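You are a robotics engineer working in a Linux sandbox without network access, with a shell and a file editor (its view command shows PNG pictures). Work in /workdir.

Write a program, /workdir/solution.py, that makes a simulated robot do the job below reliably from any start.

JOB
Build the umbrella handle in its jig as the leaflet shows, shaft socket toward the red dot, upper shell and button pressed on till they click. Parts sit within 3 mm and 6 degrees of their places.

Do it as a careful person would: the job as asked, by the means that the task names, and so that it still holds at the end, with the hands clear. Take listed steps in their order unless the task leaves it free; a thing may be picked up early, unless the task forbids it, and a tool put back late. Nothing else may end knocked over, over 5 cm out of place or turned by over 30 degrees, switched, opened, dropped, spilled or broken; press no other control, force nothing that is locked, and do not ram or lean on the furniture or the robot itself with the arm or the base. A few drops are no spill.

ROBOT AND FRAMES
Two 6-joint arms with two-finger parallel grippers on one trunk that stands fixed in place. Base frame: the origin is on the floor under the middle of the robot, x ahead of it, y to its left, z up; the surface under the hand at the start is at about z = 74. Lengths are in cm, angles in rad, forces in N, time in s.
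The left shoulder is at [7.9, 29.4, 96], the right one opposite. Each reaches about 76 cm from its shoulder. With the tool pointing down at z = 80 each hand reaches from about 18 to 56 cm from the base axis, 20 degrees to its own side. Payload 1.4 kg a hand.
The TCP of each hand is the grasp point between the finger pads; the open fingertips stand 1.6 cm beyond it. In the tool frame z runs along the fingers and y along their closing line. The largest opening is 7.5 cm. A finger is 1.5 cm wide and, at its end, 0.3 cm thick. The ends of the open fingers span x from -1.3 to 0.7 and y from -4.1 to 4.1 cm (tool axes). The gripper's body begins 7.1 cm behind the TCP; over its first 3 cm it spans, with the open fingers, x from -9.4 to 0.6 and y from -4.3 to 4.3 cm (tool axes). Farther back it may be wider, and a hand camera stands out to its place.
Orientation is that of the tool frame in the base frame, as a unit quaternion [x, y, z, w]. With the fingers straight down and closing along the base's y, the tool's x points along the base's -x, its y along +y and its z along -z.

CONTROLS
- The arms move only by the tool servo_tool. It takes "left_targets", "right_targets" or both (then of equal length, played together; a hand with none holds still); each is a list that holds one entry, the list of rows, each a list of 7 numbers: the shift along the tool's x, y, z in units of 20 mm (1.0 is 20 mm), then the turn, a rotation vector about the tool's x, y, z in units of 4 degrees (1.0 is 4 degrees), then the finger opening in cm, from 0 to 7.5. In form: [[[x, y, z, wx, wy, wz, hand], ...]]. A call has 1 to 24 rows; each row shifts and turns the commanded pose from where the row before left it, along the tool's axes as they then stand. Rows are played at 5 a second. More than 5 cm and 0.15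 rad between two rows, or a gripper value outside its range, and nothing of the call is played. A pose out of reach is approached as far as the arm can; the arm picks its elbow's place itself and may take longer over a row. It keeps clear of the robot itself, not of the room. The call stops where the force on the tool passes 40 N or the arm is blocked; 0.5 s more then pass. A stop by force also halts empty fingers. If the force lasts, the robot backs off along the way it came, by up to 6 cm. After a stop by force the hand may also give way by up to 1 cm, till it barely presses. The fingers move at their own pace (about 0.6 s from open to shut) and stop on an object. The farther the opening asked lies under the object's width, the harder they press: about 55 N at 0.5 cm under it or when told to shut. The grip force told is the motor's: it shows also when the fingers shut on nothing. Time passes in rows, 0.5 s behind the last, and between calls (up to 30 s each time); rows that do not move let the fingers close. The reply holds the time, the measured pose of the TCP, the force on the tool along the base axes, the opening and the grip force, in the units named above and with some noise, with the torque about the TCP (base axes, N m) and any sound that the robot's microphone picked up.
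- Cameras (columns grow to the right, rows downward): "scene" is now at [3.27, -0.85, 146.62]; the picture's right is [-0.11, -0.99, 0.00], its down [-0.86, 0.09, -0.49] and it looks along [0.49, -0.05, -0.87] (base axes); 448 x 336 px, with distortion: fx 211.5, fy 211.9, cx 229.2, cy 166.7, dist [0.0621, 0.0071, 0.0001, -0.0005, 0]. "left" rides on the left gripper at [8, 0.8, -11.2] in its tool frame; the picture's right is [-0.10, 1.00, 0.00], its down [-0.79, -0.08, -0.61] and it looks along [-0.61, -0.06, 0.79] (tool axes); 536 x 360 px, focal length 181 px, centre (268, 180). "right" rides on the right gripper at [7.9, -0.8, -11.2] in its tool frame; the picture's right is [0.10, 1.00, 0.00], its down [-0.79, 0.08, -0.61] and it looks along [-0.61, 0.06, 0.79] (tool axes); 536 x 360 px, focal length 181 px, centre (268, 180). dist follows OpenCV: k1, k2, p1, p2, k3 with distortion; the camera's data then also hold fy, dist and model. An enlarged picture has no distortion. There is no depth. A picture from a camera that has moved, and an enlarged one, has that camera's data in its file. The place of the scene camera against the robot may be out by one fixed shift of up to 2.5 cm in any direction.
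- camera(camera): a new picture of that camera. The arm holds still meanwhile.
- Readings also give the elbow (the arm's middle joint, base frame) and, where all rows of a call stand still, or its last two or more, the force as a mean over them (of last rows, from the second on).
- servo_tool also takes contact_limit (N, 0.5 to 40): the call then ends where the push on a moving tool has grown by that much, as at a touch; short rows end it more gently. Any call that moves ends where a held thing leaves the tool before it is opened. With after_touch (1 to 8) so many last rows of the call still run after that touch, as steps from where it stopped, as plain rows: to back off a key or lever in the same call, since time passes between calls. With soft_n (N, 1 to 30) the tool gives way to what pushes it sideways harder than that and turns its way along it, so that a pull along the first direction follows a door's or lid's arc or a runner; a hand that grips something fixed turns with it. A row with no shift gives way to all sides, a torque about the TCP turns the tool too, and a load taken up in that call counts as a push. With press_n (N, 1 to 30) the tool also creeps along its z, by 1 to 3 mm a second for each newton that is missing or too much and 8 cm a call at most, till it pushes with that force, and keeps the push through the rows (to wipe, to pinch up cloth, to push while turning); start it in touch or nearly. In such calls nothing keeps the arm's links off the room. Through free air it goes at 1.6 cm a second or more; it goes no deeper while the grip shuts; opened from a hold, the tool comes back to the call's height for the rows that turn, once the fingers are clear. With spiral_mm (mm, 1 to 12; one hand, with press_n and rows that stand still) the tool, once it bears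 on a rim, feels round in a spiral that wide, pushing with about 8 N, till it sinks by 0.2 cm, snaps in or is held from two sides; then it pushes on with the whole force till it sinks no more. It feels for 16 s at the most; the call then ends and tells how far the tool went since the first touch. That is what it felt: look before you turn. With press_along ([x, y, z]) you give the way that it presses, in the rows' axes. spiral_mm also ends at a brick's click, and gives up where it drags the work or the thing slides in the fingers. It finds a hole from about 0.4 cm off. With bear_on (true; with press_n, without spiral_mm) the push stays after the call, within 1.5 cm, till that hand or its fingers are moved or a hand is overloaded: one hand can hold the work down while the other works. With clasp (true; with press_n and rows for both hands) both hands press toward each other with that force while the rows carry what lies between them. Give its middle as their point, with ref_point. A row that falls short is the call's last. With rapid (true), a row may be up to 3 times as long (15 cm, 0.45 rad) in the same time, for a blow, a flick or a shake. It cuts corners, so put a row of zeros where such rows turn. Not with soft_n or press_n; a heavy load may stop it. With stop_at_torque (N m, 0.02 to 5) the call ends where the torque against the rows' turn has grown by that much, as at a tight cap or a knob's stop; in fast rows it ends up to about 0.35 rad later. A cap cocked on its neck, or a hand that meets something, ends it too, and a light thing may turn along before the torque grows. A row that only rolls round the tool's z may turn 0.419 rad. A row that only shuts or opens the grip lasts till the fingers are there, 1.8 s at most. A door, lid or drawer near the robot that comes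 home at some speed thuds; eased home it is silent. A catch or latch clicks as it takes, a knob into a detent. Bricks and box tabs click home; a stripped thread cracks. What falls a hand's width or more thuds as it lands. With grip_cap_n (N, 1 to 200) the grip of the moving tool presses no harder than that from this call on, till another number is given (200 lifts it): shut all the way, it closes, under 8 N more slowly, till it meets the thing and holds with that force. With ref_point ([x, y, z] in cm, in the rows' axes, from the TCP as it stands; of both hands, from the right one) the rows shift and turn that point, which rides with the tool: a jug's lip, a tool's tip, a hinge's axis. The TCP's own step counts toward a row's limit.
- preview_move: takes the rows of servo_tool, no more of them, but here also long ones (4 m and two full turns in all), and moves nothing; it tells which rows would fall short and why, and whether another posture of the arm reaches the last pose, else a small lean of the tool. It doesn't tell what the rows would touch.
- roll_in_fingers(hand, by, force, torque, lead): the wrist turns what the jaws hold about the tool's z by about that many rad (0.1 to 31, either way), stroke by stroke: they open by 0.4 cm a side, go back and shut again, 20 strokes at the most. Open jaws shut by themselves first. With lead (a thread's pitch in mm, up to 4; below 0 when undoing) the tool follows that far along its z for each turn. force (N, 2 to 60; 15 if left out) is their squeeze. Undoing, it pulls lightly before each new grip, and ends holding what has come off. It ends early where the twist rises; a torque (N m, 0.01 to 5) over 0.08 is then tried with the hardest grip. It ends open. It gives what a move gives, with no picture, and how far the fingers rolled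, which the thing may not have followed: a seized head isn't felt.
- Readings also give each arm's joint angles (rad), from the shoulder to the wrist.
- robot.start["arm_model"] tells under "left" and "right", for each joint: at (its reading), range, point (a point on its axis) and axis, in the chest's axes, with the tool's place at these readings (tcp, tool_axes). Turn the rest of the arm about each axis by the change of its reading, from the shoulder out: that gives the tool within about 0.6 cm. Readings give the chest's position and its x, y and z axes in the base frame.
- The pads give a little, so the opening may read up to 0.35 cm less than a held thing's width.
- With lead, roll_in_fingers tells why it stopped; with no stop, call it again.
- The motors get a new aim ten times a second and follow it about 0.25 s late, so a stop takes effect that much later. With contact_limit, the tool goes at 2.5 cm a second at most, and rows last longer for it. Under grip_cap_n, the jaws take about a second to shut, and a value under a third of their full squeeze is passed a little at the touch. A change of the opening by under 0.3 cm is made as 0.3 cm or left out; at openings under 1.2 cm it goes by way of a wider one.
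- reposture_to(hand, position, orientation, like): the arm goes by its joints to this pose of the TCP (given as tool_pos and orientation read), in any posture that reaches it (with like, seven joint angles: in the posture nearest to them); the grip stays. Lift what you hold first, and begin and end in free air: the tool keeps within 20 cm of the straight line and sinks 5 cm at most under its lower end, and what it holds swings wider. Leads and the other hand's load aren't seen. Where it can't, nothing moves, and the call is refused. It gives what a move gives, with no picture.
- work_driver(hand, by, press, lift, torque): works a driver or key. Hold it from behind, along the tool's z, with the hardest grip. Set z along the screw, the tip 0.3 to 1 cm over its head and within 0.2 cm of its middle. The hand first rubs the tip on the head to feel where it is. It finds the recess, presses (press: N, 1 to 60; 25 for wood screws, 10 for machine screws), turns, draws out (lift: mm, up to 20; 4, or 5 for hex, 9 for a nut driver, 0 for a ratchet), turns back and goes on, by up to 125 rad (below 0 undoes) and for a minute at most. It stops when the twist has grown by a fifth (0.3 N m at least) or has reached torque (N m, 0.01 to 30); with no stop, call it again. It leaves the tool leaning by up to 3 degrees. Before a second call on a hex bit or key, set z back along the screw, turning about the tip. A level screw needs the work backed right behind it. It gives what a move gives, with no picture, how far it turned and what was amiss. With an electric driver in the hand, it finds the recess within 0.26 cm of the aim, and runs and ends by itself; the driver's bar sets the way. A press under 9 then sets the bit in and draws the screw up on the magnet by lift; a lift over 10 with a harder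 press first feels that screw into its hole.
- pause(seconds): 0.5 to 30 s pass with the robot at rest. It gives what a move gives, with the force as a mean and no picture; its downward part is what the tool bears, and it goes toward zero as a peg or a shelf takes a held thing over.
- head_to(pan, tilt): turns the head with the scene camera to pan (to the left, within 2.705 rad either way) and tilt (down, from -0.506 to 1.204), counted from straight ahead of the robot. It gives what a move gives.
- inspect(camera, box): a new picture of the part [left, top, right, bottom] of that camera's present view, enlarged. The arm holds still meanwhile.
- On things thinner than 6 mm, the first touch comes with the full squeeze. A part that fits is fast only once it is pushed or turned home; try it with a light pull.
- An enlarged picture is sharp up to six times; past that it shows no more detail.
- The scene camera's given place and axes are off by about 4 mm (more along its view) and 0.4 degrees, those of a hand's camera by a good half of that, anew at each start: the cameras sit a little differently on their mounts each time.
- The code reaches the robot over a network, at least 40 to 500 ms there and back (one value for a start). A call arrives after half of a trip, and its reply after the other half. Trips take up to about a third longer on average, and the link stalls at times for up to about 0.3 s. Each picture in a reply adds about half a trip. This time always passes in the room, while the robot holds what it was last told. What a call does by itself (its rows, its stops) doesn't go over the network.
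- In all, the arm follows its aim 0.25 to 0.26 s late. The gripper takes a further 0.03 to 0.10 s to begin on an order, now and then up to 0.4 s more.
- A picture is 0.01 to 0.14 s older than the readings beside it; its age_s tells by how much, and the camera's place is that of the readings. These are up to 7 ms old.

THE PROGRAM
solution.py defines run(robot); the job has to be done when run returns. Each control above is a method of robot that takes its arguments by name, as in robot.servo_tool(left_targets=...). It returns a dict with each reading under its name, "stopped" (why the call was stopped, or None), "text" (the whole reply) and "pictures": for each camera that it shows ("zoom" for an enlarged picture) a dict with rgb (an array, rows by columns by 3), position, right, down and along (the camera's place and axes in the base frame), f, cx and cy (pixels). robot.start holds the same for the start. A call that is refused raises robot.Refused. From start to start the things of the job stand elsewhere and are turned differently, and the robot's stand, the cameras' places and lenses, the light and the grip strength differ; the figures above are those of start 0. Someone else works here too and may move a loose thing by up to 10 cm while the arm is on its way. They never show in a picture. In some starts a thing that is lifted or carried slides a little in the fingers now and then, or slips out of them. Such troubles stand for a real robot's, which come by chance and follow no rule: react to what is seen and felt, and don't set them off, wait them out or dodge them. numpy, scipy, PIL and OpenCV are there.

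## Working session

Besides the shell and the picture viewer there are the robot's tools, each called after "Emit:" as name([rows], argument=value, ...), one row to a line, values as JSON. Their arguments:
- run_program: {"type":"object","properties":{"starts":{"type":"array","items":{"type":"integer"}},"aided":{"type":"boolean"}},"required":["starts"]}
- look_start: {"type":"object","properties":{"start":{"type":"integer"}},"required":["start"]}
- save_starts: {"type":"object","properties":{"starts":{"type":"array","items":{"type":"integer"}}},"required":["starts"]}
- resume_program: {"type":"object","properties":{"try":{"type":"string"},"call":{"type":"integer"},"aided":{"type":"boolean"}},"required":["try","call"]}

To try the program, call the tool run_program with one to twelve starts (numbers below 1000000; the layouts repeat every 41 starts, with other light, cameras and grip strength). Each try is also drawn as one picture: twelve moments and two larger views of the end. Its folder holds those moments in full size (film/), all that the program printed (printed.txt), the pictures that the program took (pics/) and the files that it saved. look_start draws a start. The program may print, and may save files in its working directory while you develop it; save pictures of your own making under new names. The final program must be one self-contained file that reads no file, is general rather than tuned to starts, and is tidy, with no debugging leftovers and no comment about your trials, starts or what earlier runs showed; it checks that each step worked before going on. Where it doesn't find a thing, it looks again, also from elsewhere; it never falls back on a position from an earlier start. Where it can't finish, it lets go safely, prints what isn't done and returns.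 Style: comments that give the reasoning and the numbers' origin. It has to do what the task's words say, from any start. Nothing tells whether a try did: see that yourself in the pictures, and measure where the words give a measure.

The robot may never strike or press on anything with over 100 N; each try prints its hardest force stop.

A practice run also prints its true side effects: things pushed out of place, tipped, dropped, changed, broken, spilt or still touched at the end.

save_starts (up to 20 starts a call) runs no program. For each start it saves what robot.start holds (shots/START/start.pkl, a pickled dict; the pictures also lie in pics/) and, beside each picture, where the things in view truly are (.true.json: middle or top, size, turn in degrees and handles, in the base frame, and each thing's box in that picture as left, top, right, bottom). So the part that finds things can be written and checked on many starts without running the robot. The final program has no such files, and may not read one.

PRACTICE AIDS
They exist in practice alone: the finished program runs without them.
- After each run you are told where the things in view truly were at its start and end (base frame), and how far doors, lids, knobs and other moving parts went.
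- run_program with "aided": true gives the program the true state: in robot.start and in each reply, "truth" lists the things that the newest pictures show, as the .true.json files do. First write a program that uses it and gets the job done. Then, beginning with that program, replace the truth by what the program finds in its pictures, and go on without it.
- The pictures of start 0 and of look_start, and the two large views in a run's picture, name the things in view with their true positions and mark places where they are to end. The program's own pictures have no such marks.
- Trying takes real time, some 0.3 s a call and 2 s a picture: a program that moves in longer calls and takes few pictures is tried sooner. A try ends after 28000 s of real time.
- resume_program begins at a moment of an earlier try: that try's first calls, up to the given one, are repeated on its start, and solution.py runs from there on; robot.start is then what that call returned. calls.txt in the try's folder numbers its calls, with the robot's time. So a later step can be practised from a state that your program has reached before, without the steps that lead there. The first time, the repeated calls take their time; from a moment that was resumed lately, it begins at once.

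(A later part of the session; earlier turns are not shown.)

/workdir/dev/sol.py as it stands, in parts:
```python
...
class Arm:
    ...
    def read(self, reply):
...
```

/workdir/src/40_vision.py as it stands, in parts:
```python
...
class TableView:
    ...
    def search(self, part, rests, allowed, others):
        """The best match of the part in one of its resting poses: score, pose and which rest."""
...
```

View /workdir/tmp/a.png

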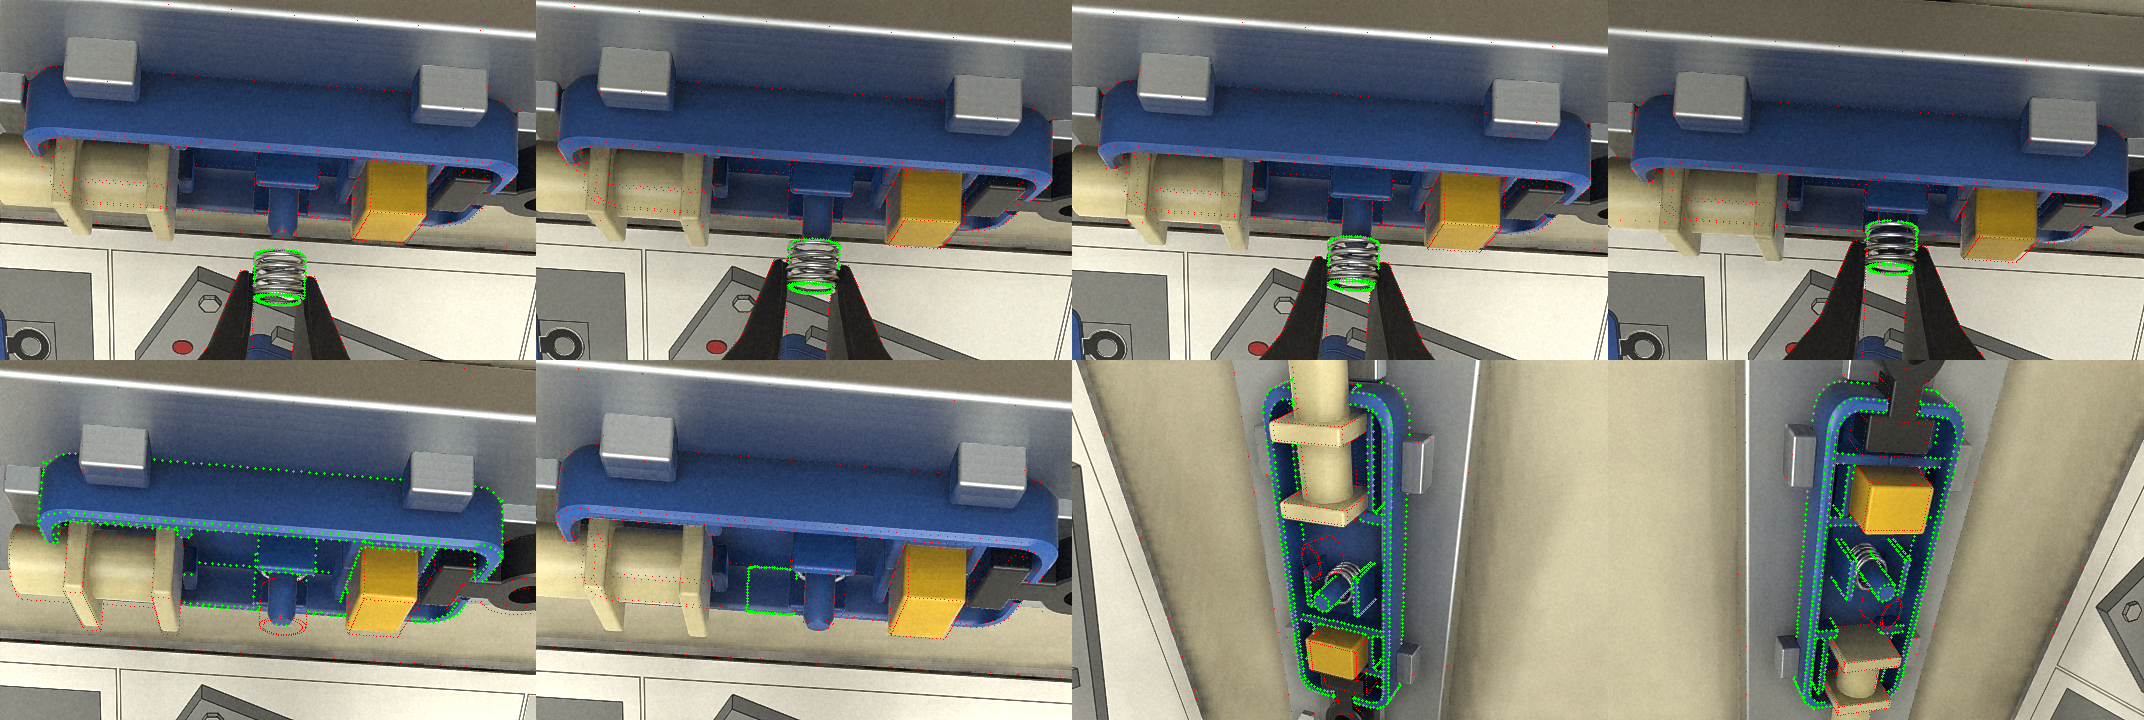

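```bash
cd /workdir; grep -E '^\[ *(31[6-9]|3[2-9][0-9]|4[0-2][0-9]) ' runs/045_start89/log.txt | grep -v -E ' gl |watch rel|travel|grip |jig  |misses' | head -60 | cut -c1-170; echo; grep -E '^\[ *(70[4-9]|7[1-4][0-9]) ' runs/045_start89/log.txt | grep -v -E 'watch rel|travel|jig  |misses' | head -50 | cut -c1-200
```

```text
[ 316   528.6] #147 left  lower shell  ok  sup 0.83 col 0.85 share 0.39 chi   0.1 d 18 off [-0.002  0.009 -0.001] [ 0.  0. -0.] 
[ 316   528.6] #148 left  lock block   ok  sup 0.86 col 0.18 share 0.49 chi   0.1 d 16 off [-0.004 -0.001 -0.003] [-0.2 -0.   0. ] 
[ 320   534.0] << lower 0.12
[ 321   534.0] #149 left  lower shell  ok  sup 0.82 col 0.85 share 0.36 chi   1.4 d 18 off [ 0.013 -0.122 -0.048] [-0.1  0.1 -0.2] 
[ 321   534.0] #150 left  lock block   ok  sup 0.74 col 0.15 share 0.31 chi   0.2 d 16 off [ 0.001 -0.003 -0.003] [ 0.   0.1 -0.1] 
[ 321   534.0] >> let_go left
[ 324   539.2] >> check_seat lock block left
[ 326   539.2] #152 left  lower shell  ok  sup 0.80 col 0.96 share 0.71 chi   2.0 d 21 off [0.001 0.024 0.025] [ 0.  -0.   0.1] 
[ 326   539.2] #153 left  lock block   BAD sup 0.54 col 0.81 share 0.78 chi   9.8 d 20 off [0.002 0.224 0.117] [-2.6 -0.7  0.2] 
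[ 326   539.2] #154 left  lock block   BAD sup 0.63 col 0.75 share 0.84 chi   3.8 d 20 off [-0.346  0.205  0.129] [-4.6 10.4 -4. ] 
[ 330   548.4] #156 left  lower shell  ok  sup 0.64 col 0.64 share 0.73 chi   3.3 d 18 off [0.013 0.008 0.048] [0.  0.  0.1] 
[ 330   548.4] #157 left  lock block   BAD sup 0.42 col 0.71 share 0.68 chi   2.2 d 17 off [-0.112  0.03   0.039] [-0.4 -0.2 -0.1] 
[ 330   548.4] #158 left  lock block   ok  sup 0.93 col 0.93 share 0.55 chi   6.7 d 17 off [-0.522  0.127  0.148] [ 1.2 14.5 -7.4] 
[ 330   548.4]    misfit lock block 3.26 [ 0.52  -0.128  0.15 ] [-21.8   1.7 171.2]
[ 333   555.8] #160 left  lower shell  ok  sup 0.79 col 0.39 share 0.73 chi   2.3 d 19 off [ 0.016  0.021 -0.006] [0.1 0.  0. ] 
[ 333   555.8] #161 left  lock block   BAD sup 0.32 col 0.40 share 0.85 chi   2.5 d 17 off [0.039 0.145 0.163] [ 1.   0.4 -0.9] 
[ 333   555.8] #162 left  lock block   BAD sup 0.60 col 0.58 share 0.76 chi   6.8 d 17 off [0.218 0.165 0.086] [ 3.  -2.3  5.7] 
[ 333   555.8]    misfit lock block 3.26 [ 0.515 -0.129  0.155] [-21.7   1.8 171.2]
[ 333   555.8] << check_seat False
[ 333   555.8]    misfit lock block 3.26 [ 0.515 -0.129  0.155] [-21.7   1.8 171.2]
[ 333   555.8] >> recover lock block
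[ 333   555.8] >> recheck_arms 
[ 335   561.3] >> review 
[ 336   564.1] >> check_seat lower shell left
[ 338   564.1] #166 left  lower shell  ok  sup 0.84 col 0.82 share 0.78 chi   0.9 d 17 off [-0.055  0.017 -0.002] [-0.9 -0.7 -0.9] 
[ 338   564.1]    misfit lower shell 0.31 [-0.054  0.017 -0.003] [-0.9 -0.7 -0.9]
[ 338   564.1] << check_seat True
[ 338   564.1] >> plan lock block
[ 341   571.6] #167 left  lock block   BAD sup 0.63 col 0.67 share 0.87 chi   4.6 d 19 off [-0.129  0.032 -0.079] [-10.1   1.9  -2.4] 
[ 342   571.6] #168 left  lock block   BAD sup 0.56 col 0.61 share 0.97 chi   5.0 d 19 off [ 0.045 -0.081  0.188] [-12.6  -0.4   2.8] 
[ 342   571.6] << TROUBLE in pick the lock block is not where it was
[ 342   571.6] >> recover lock block
[ 344   575.9] >> recheck_arms 
[ 347   581.9] >> search lock block
[ 347   581.9] >> scan lock block
[ 350   590.8] >> find left lock block
[ 350   590.8] << find False
[ 350   590.8] << scan False
[ 352   601.2] >> take_overview 
[ 364   601.2] >> find scene lock block
[ 364   601.2] << find False
[ 364   601.2] >> scan lock block
[ 368   619.3] >> find right lock block
[ 368   619.3] << find False
[ 368   619.3] << scan False
[ 368   619.3] >> scan lock block jig
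[ 372   630.9] >> find_on_jig right lock block
[ 372   630.9] #171 right lock block   ok  sup 0.90 col 0.68 share 0.96 chi   0.2 d 18 off [-0.125 -0.046  0.172] [0.6 0.5 0.1] 
[ 372   630.9] << find_on_jig True
[ 372   630.9] >> confirm lock block
[ 376   648.4] #173 right lock block   ok  sup 0.83 col 0.67 share 1.00 chi   6.1 d 18 off [ 0.148 -0.032 -0.331] [-5.4  5.1  1.5] 
[ 376   648.4] << confirm True
[ 376   648.4] << scan True
[ 376   648.4] << search True
[ 376   648.4]    misfit lock block 6.46 [0.076 0.445 0.54 ] [   2.1   49.5 -171.1]
[ 376   648.4] >> plan lock block
[ 384   678.7] #174 left  lock block   ok  sup 0.82 col 0.70 share 0.84 chi   1.0 d 19 off [-0.027 -0.119 -0.061] [ 0.2 -0.6  0.2] 
[ 384   678.7] >> is_reversed left lock block
[ 384   678.7] << is_reversed False
[ 386   681.4] #175 left  lock block   ok  sup 0.83 col 0.64 share 0.84 chi   0.7 d 18 off [ 0.021 -0.04  -0.004] [ 0.2 -0.2 -0.1] 

[ 704  1126.2] #380 left  upper shell  ok  sup 0.63 col 0.57 share 0.72 chi   0.3 d 17 off [ 0.023 -0.009 -0.011] [-0. -0. -0.] 
[ 704  1126.2] #381 left  button       ok  sup 0.91 col 0.50 share 0.64 chi   0.0 d 16 off [ 0.    -0.001  0.002] [-0.1  0.   0.1] 
[ 705  1128.0]  gl l [44.35 17.79 80.62] r-a [ 0.61 -0.1   0.93] dq [  0  -4 -32  29   9   0] F [0.64, -2.3, 6.49] gap 1.67 rel [0.191 0.171 0.349] [-0.2 -1.1 90. ]
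[ 706  1128.0] #382 left  upper shell  ok  sup 0.65 col 0.59 share 0.68 chi   0.8 d 17 off [-0.032  0.042 -0.014] [0. 0. 0.] 
[ 706  1128.0] #383 left  button       ok  sup 0.95 col 0.54 share 0.64 chi   0.0 d 16 off [0.001 0.001 0.003] [0. 0. 0.] 
[ 707  1129.8]  gl l [44.4  17.78 80.61] r-a [ 0.66 -0.1   1.13] dq [  0  -8 -33  32  13   0] F [-0.51, -1.53, 6.27] gap 1.67 rel [0.237 0.206 0.34 ] [-0.2 -1.3 89.9]
[ 708  1129.8] #384 left  upper shell  ok  sup 0.67 col 0.60 share 0.74 chi   0.1 d 17 off [-0.01  -0.001 -0.01 ] [ 0.  0. -0.] 
[ 708  1129.8] #385 left  button       ok  sup 0.93 col 0.52 share 0.64 chi   0.1 d 16 off [-0.001  0.002  0.   ] [0.1 0.1 0.1] 
[ 708  1129.8] << lower 0.25
[ 709  1129.8] #386 left  upper shell  ok  sup 0.66 col 0.59 share 0.68 chi   0.2 d 17 off [-0.    -0.003 -0.005] [-0.  0. -0.] 
[ 709  1129.8] #387 left  button       ok  sup 0.90 col 0.51 share 0.64 chi   0.1 d 16 off [ 0.     0.001 -0.001] [ 0.1 -0.1 -0. ] 
[ 710  1132.5]  gl l [44.46 17.79 80.66] r-a [0.45 0.02 0.59] dq [  0 -10  -4  -2  12   0] F [-0.59, -0.01, 1.97] gap 1.67 rel [0.275 0.262 0.389] [-0.  -1.4 90. ]
[ 711  1134.2]  gl l [44.47 17.77 80.61] r-a [ 0.85 -0.    1.09] dq [  0 -17 -13   0  23   0] F [0.46, -0.41, 4.41] gap 1.67 rel [0.29  0.245 0.342] [ 0.  -1.2 90.1]
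[ 712  1135.9]  gl l [44.48 17.77 80.55] r-a [1.28 0.   1.57] dq [ -1 -21 -25   7  32   0] F [0.64, -0.52, 5.83] gap 1.67 rel [0.29  0.249 0.285] [-0.  -0.8 90.1]
[ 713  1137.5]  gl l [44.48 17.78 80.51] r-a [1.69 0.   2.05] dq [ -1 -29 -32   8  45   0] F [-0.49, -0.22, 7.71] gap 1.67 rel [0.278 0.25  0.239] [ 0.1 -0.7 90.1]
[ 714  1139.2]  gl l [44.46 17.73 80.46] r-a [ 2.09 -0.05  2.52] dq [  0 -35 -42  12  56   3] F [-1.13, 0.39, 9.94] gap 1.67 rel [0.293 0.203 0.192] [ 0.1 -0.6 90.2]
[ 715  1140.9]  gl l [44.5  17.79 80.43] r-a [ 2.56 -0.    2.99] dq [ -1 -45 -44   8  67   0] F [0.6, -1.14, 11.88] gap 1.67 rel [0.284 0.266 0.159] [ 0.  -0.6 90.1]
[ 716  1142.5]  gl l [44.44 17.77 80.41] r-a [ 2.94 -0.03  3.48] dq [  0 -53 -51  10  80   5] F [-1.06, -0.4, 13.01] gap 1.67 rel [0.25  0.216 0.143] [ 0.1 -0.6 90.4]
[ 717  1144.2]  gl l [44.44 17.76 80.38] r-a [ 3.39 -0.06  3.93] dq [  0 -64 -53   6  91   3] F [0.6, -0.58, 15.2] gap 1.67 rel [0.269 0.206 0.11 ] [ 0.  -0.6 90.2]
[ 718  1147.2]  gl l [44.76 17.88 80.66] r-a [0.31 0.06 0.09] dq [ -2   4 -10   1   4  -3] F [-0.59, -0.19, -0.08] gap 1.67 rel [0.417 0.546 0.397] [ 0.2 -1.5 90.1]
[ 718  1147.2] >> let_go left
[ 719  1148.7]  grip 3.07 gap 3.07 moved [0.02 0.02 0.05]
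[ 720  1149.6]  gl l [45.03 17.83 81.01] r-a [ 0.06 -0.02 -0.09] dq [ 0  2  0 -5  0  2] F None gap 3.07 
[ 721  1151.9]  gl l [44.96 17.91 83.74] r-a [-0.01  0.04 -0.34] dq [ 0 13 -6  4  2  1] F [-0.64, 0.28, -0.94] gap 3.07 
[ 721  1151.9] >> check_seat button left
[ 723  1151.9] #389 left  upper shell  ok  sup 0.57 col 0.64 share 0.83 chi   2.3 d 20 off [ 0.028 -0.004 -0.012] [ 0.1  0.  -0. ] 
[ 723  1151.9] #390 left  button       BAD sup 0.59 col 0.98 share 0.72 chi  25.5 d 19 off [ 0.167 -0.344 -0.185] [ 1.5  2.1 -0. ] 
[ 723  1151.9] #391 left  button       ok  sup 0.75 col 0.92 share 0.96 chi   6.3 d 19 off [ 0.296 -0.451  0.373] [-3.6 10.   3.1] 
[ 723  1151.9]    misfit button 2.28 [0.45  0.295 0.372] [-10.8   5.1  92.8]
[ 725  1161.8]  grip 7.5 gap 7.44 moved [0.16 0.07 0.24]
[ 727  1161.8] #393 left  upper shell  ok  sup 0.66 col 0.86 share 0.81 chi   0.6 d 18 off [ 0.001 -0.    -0.005] [-0.   0.1 -0.1] 
[ 727  1161.8] #394 left  button       BAD sup 0.60 col 0.64 share 1.00 chi   3.6 d 17 off [0.064 0.023 0.11 ] [ 0.1 -0.2 -1.1] 
[ 727  1161.8] #395 left  button       ok  sup 0.94 col 0.74 share 0.98 chi   5.9 d 17 off [ 0.218  0.06  -0.054] [ 5.2 -2.9 -1.5] 
[ 727  1161.8]    misfit button 2.77 [0.383 0.493 0.287] [-4.5  6.9 91.1]
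[ 731  1171.4] #397 left  upper shell  BAD sup 0.49 col 0.56 share 0.86 chi   1.9 d 18 off [-0.004  0.001 -0.044] [-0.1 -0.   0.1] 
[ 732  1171.4] #398 left  upper shell  ok  sup 0.84 col 0.58 share 0.90 chi   0.9 d 18 off [-0.071  0.031  0.015] [ 0.6 -0.4 -0.5] 
[ 732  1171.4] #399 left  button       ok  sup 0.80 col 0.74 share 0.95 chi   4.3 d 17 off [-0.033 -0.011  0.041] [-0.8 -3.4 -0.4] 
[ 732  1171.4]    misfit button 2.61 [0.389 0.476 0.343] [-2.6  3.9 90.8]
[ 732  1171.4] << check_seat False
[ 732  1171.4]    misfit button 2.61 [0.389 0.476 0.343] [-2.6  3.9 90.8]
[ 732  1171.4] >> recover button
[ 732  1171.4] >> recheck_arms 
[ 735  1183.6] >> plan button
[ 735  1183.6] >> pick button left w1.8 grip pitch -5 cost 0.2
[ 737  1190.8]  grip 3.2 gap 3.25 moved [ 0.18 -0.01  0.21]
[ 738  1190.8] #401 left  button       ok  sup 0.91 col 0.73 share 1.00 chi   2.4 d 19 off [ 0.012 -0.137  0.073] [-0.9 -1.2 -0.5] 
[ 738  1190.8] >> is_reversed left button
[ 738  1190.8] << is_reversed False
[ 739  1193.4]  gl l [45.28 18.24 82.63] r-a [0.42 0.13 0.1 ] dq [ -5  11 -24  13  -1   0] F [1.14, -0.03, 0.48] gap 3.25 
[ 740  1193.4] #402 left  button       ok  sup 0.88 col 0.69 share 1.00 chi   1.4 d 17 off [-0.05  -0.078  0.008] [-0.2 -0.3  0.7] 
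```

```bash
cd /workdir; python - <<'P'
import glob,re,collections,numpy as np
R=collections.defaultdict(list)
for d in sorted(glob.glob('runs/0[34][0-9]_*')):
    if d<'runs/036': continue
    try: L=open(d+'/log.txt').read().splitlines()
    except: continue
    for l in L:
        m=re.search(r'#(\d+) (\w+) +([a-z ]+?) +(ok |BAD) sup ([\d.]+) col ([\d.]+) share ([\d.]+) chi +([\d.]+)',l)
        if m and m.group(4)=='ok ': R[m.group(3)].append((float(m.group(6)),float(m.group(5)),d[5:],m.group(1),float(m.group(7)),float(m.group(8))))
for k,v in R.items():
    c=np.array([x[0] for x in v]); print(k,len(v),np.percentile(c,[0,0.5,1,2,5,20,50]).round(2)); print('    ',[x for x in sorted(v) if x[0]<0.08][:9])
P
```

```text
leaflet 43 [0.22 0.29 0.36 0.51 0.75 0.96 1.  ]
     []
jig 2479 [0.23 0.44 0.54 0.56 0.6  0.68 0.75]
     []
lower shell 3882 [0.06 0.14 0.24 0.29 0.37 0.52 0.71]
     [(0.06, 0.8, '043_start74', '088', 0.23, 0.8), (0.06, 0.86, '036_start56', '121', 0.28, 1.1), (0.06, 0.86, '039_start67', '101', 0.28, 0.1), (0.06, 0.86, '045_start107', '092', 0.27, 0.4), (0.06, 0.93, '036_start51', '109', 0.25, 0.2), (0.07, 0.65, '041_start79', '105', 0.24, 12.8), (0.07, 0.8, '043_start74', '084', 0.23, 0.5), (0.07, 0.82, '043_start74', '086', 0.22, 0.2), (0.07, 0.85, '043_start74', '082', 0.24, 0.4)]
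shaft socket 877 [0.2  0.22 0.23 0.29 0.34 0.45 0.61]
     []
strap eye 1075 [0.28 0.32 0.36 0.39 0.43 0.51 0.71]
     []
lock block 979 [0.09 0.12 0.14 0.18 0.26 0.48 0.78]
     []
spring 922 [0.   0.03 0.19 0.29 0.41 0.55 0.7 ]
     [(0.0, 0.97, '045_start107', '165', 0.84, 23.5), (0.02, 0.79, '041_start76', '135', 0.14, 0.7), (0.03, 0.79, '041_start76', '133', 0.24, 1.4), (0.03, 0.82, '041_start76', '136', 0.14, 0.9), (0.03, 0.84, '041_start76', '132', 0.24, 8.3), (0.03, 0.88, '041_start76', '134', 0.2, 0.8)]
catch 935 [0.08 0.12 0.13 0.14 0.15 0.21 0.37]
     []
upper shell 1369 [0.21 0.31 0.36 0.38 0.44 0.55 0.65]
     []
button 753 [0.18 0.22 0.23 0.25 0.3  0.5  0.65]
     []
```

```bash
cd /workdir; python - <<'P'
import glob,re,collections
R=collections.defaultdict(list)
for d in sorted(glob.glob('runs/0[34][0-9]_*')):
    if d<'runs/036': continue
    try: L=open(d+'/log.txt').read().splitlines()
    except: continue
    part=None
    for i,l in enumerate(L):
        m=re.search(r'>> place ([a-z ]+) (left|right)',l)
        if m: part=m.group(1)
        if '>> let_go' in l or '>> pick' in l or '>> set_down' in l: part=None
        m=re.search(r'<< lower ([\d.]+)',l)
        if m and part and part!='lower shell' and float(m.group(1))<0.26:
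            g=[x for x in L[max(0,i-6):i] if ' gl ' in x]
            if g:
                ra=float(re.search(r'r-a \[([^\]]*)\]',g[-1]).group(1).split()[2]); rel=re.search(r'rel \[([^\]]*)\]',g[-1])
                nxt=next((x for x in L[i:] if '<< check_seat' in x),'')
                snap=any('snap' in x for x in L[i:i+40])
                if ra>0.85: R[part].append(f"{d[5:].replace('start','')} lag{ra} z{rel.group(1).split()[2][:4] if rel else '?'} {nxt.split()[-1][0] if nxt else ''}{'S' if snap else ''}")
                else: R[part+' free'].append(1)
for k,v in R.items(): print(k,len(v),v if 'free' not in k else '')
P
grep -E '^\[ *(30[6-9]|31[0-9]|32[0-2]) ' runs/045_start89/log.txt | grep -E ' gl |>> place' | cut -c1-200;  grep -E '^\[ *(69[0-9]|70[0-4]) ' runs/045_start89/log.txt | grep -E ' gl |>> place' | cut -c1-200
```

```text
shaft socket free 42 
strap eye free 43 
lock block free 39 
spring free 40 
catch free 38 
upper shell 31 ['036_44 lag1.07 z0.07 TS', '036_45 lag1.18 z0.11 TS', '036_47 lag1.33 z0.17 TS', '036_49 lag1.12 z0.07 TS', '036_50 lag0.99 z0.06 TS', '036_51 lag1.32 z0.10 TS', '036_53 lag1.06 z0.13 TS', '036_54 lag1.28 z0.07 TS', '036_55 lag1.07 z0.08 TS', '037_45 lag1.39 z0.15 T', '039_60 lag1.15 z0.19 TS', '039_62 lag1.4 z0.11 TS', '039_63 lag1.06 z0.12 TS', '039_65 lag0.92 z0.12 TS', '039_67 lag1.32 z0.17 TS', '040_43 lag1.18 z0.09 TS', '041_64 lag1.33 z0.09 TS', '041_69 lag1.23 z0.07 TS', '041_70 lag1.1 z0.13 TS', '041_72 lag1.18 z0.15 TS', '041_75 lag1.31 z0.06 TS', '041_79 lag0.98 z0.08 TS', '044_7 lag1.39 z0.18 TS', '045_112 lag1.27 z0.12 TS', '045_77 lag0.92 z0.12 TS', '045_80 lag0.97 z0.07 TS', '045_82 lag1.21 z0.14 TS', '045_89 lag1.16 z0.13 TS', '045_93 lag1.28 z0.16 TS', '045_98 lag1.16 z0.11 TS', '045_99 lag1.4 z0.18 TS']
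button free 34 
upper shell free 7 
lock block 3 ['039_46 lag0.96 z0.58 T', '041_64 lag1.07 z0.51 T', '045_98 lag1.03 z0.44 T']
button 5 ['039_60 lag1.01 z0.28 T', '040_43 lag0.92 z0.17 T', '044_7 lag1.07 z0.27 TS', '045_102 lag0.99 z0.2 TS', '045_89 lag1.13 z0.34 F']
strap eye 1 ['039_62 lag1.3 z0.14 T']
spring 1 ['044_0 lag1.34 z1.48 F']
[ 307   521.5]  gl l [42.7  19.25 79.54] r-a [ 0.06 -0.16 -0.15] dq [  0  19 -29  18  -5   4] F [0.55, -0.34, -0.43] gap 1.71 rel [ 0.118 -0.074  1.302] [  -0.6   -0.7 -179.7]
[ 309   523.2]  gl l [42.71 19.37 79.31] r-a [ 0.11 -0.13 -0.18] dq [  0  24 -34  22  -4   0] F [0.9, -0.8, -0.14] gap 1.71 rel [0.039 0.025 1.067] [  0.7   0.5 180. ]
[ 311   525.1]  gl l [42.59 19.44 79.08] r-a [ 0.03 -0.07 -0.19] dq [  0  20 -27  19  -4   0] F [2.6, -1.47, -0.51] gap 1.71 rel [-0.095 -0.014  0.836] [  -0.4   -0.3 -180. ]
[ 313   526.8]  gl l [42.62 19.42 79.07] r-a [ 0.02 -0.07  0.01] dq [  0  19 -32  27  -2   1] F [-0.7, 0.05, 0.42] gap 1.71 rel [-0.062 -0.     0.82 ] [  -0.6    0.1 -180. ]
[ 315   528.6]  gl l [42.72 19.41 78.88] r-a [ 0.1  -0.06  0.03] dq [  0  16 -29  23   0   2] F [-0.43, 0.02, -0.09] gap 1.71 rel [0.033 0.085 0.628] [  -0.2    0.6 -179.9]
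[ 317   530.3]  gl l [42.81 19.44 78.74] r-a [ 0.23 -0.04  0.11] dq [ -2  16 -33  23  -2   1] F [1.53, -1.23, -0.05] gap 1.71 rel [0.097 0.164 0.489] [   0.2    1.  -179.7]
[ 318   531.5]  gl l [42.79 19.39 78.71] r-a [ 0.3  -0.08  0.3 ] dq [ -1  15 -41  31  -2   0] F [2.31, -1.15, 1.31] gap 1.71 rel [0.114 0.12  0.461] [   0.2    1.  -179.8]
[ 319   532.8]  gl l [42.7  19.47 78.71] r-a [ 0.29 -0.02  0.5 ] dq [ -2  10 -39  34   0   0] F [3.49, -1.77, 2.44] gap 1.71 rel [-0.013  0.111  0.453] [   0.1    1.1 -179.8]
[ 320   534.0]  gl l [42.65 19.46 78.68] r-a [0.26 0.   0.67] dq [ -1   8 -40  40   2  -1] F [1.35, -0.65, 3.76] gap 1.71 rel [-0.047  0.068  0.423] [  -0.1    1.2 -180. ]
[ 691  1115.2]  gl l [44.21 17.82 80.81] r-a [0.28 0.09 0.03] dq [ -4   7 -12   5   3  -2] F [1.34, -0.52, -0.32] gap 1.67 rel [0.041 0.089 0.516] [ 0.3 -0.4 90.1]
[ 693  1117.1]  gl l [44.02 17.9  80.77] r-a [0.13 0.17 0.01] dq [ -3   8 -13  13   5  -2] F [-0.91, 0.79, -0.1] gap 1.67 rel [-0.172 -0.001  0.476] [ 0.7  0.3 90. ]
[ 695  1118.9]  gl l [44.04 17.86 80.77] r-a [0.09 0.2  0.01] dq [ -3   9 -14  16   4   0] F [-0.78, 0.58, -0.05] gap 1.67 rel [-0.116 -0.016  0.483] [ 0.4  0.3 90.2]
[ 697  1120.7]  gl l [44.23 17.65 80.71] r-a [0.22 0.04 0.18] dq [ -1   5 -16  13   4   2] F [0.81, -0.55, 0.68] gap 1.67 rel [ 0.187 -0.025  0.43 ] [-0.1 -0.5 90.3]
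[ 699  1122.5]  gl l [44.29 17.7  80.63] r-a [ 0.34 -0.01  0.31] dq [ -2   3 -19  14   4   1] F [-0.1, -0.14, 0.45] gap 1.67 rel [0.197 0.047 0.35 ] [-0.2 -0.5 90.1]
[ 701  1124.3]  gl l [44.3  17.7  80.62] r-a [ 0.45 -0.05  0.5 ] dq [ -2   3 -27  22   4   0] F [1.02, -1.45, 2.77] gap 1.67 rel [0.212 0.053 0.34 ] [-0.2 -0.5 89.9]
[ 703  1126.2]  gl l [44.31 17.67 80.61] r-a [ 0.57 -0.14  0.7 ] dq [  0   1 -32  26   6   0] F [1.64, -1.94, 4.54] gap 1.67 rel [0.249 0.046 0.332] [-0.3 -0.8 89.9]
```

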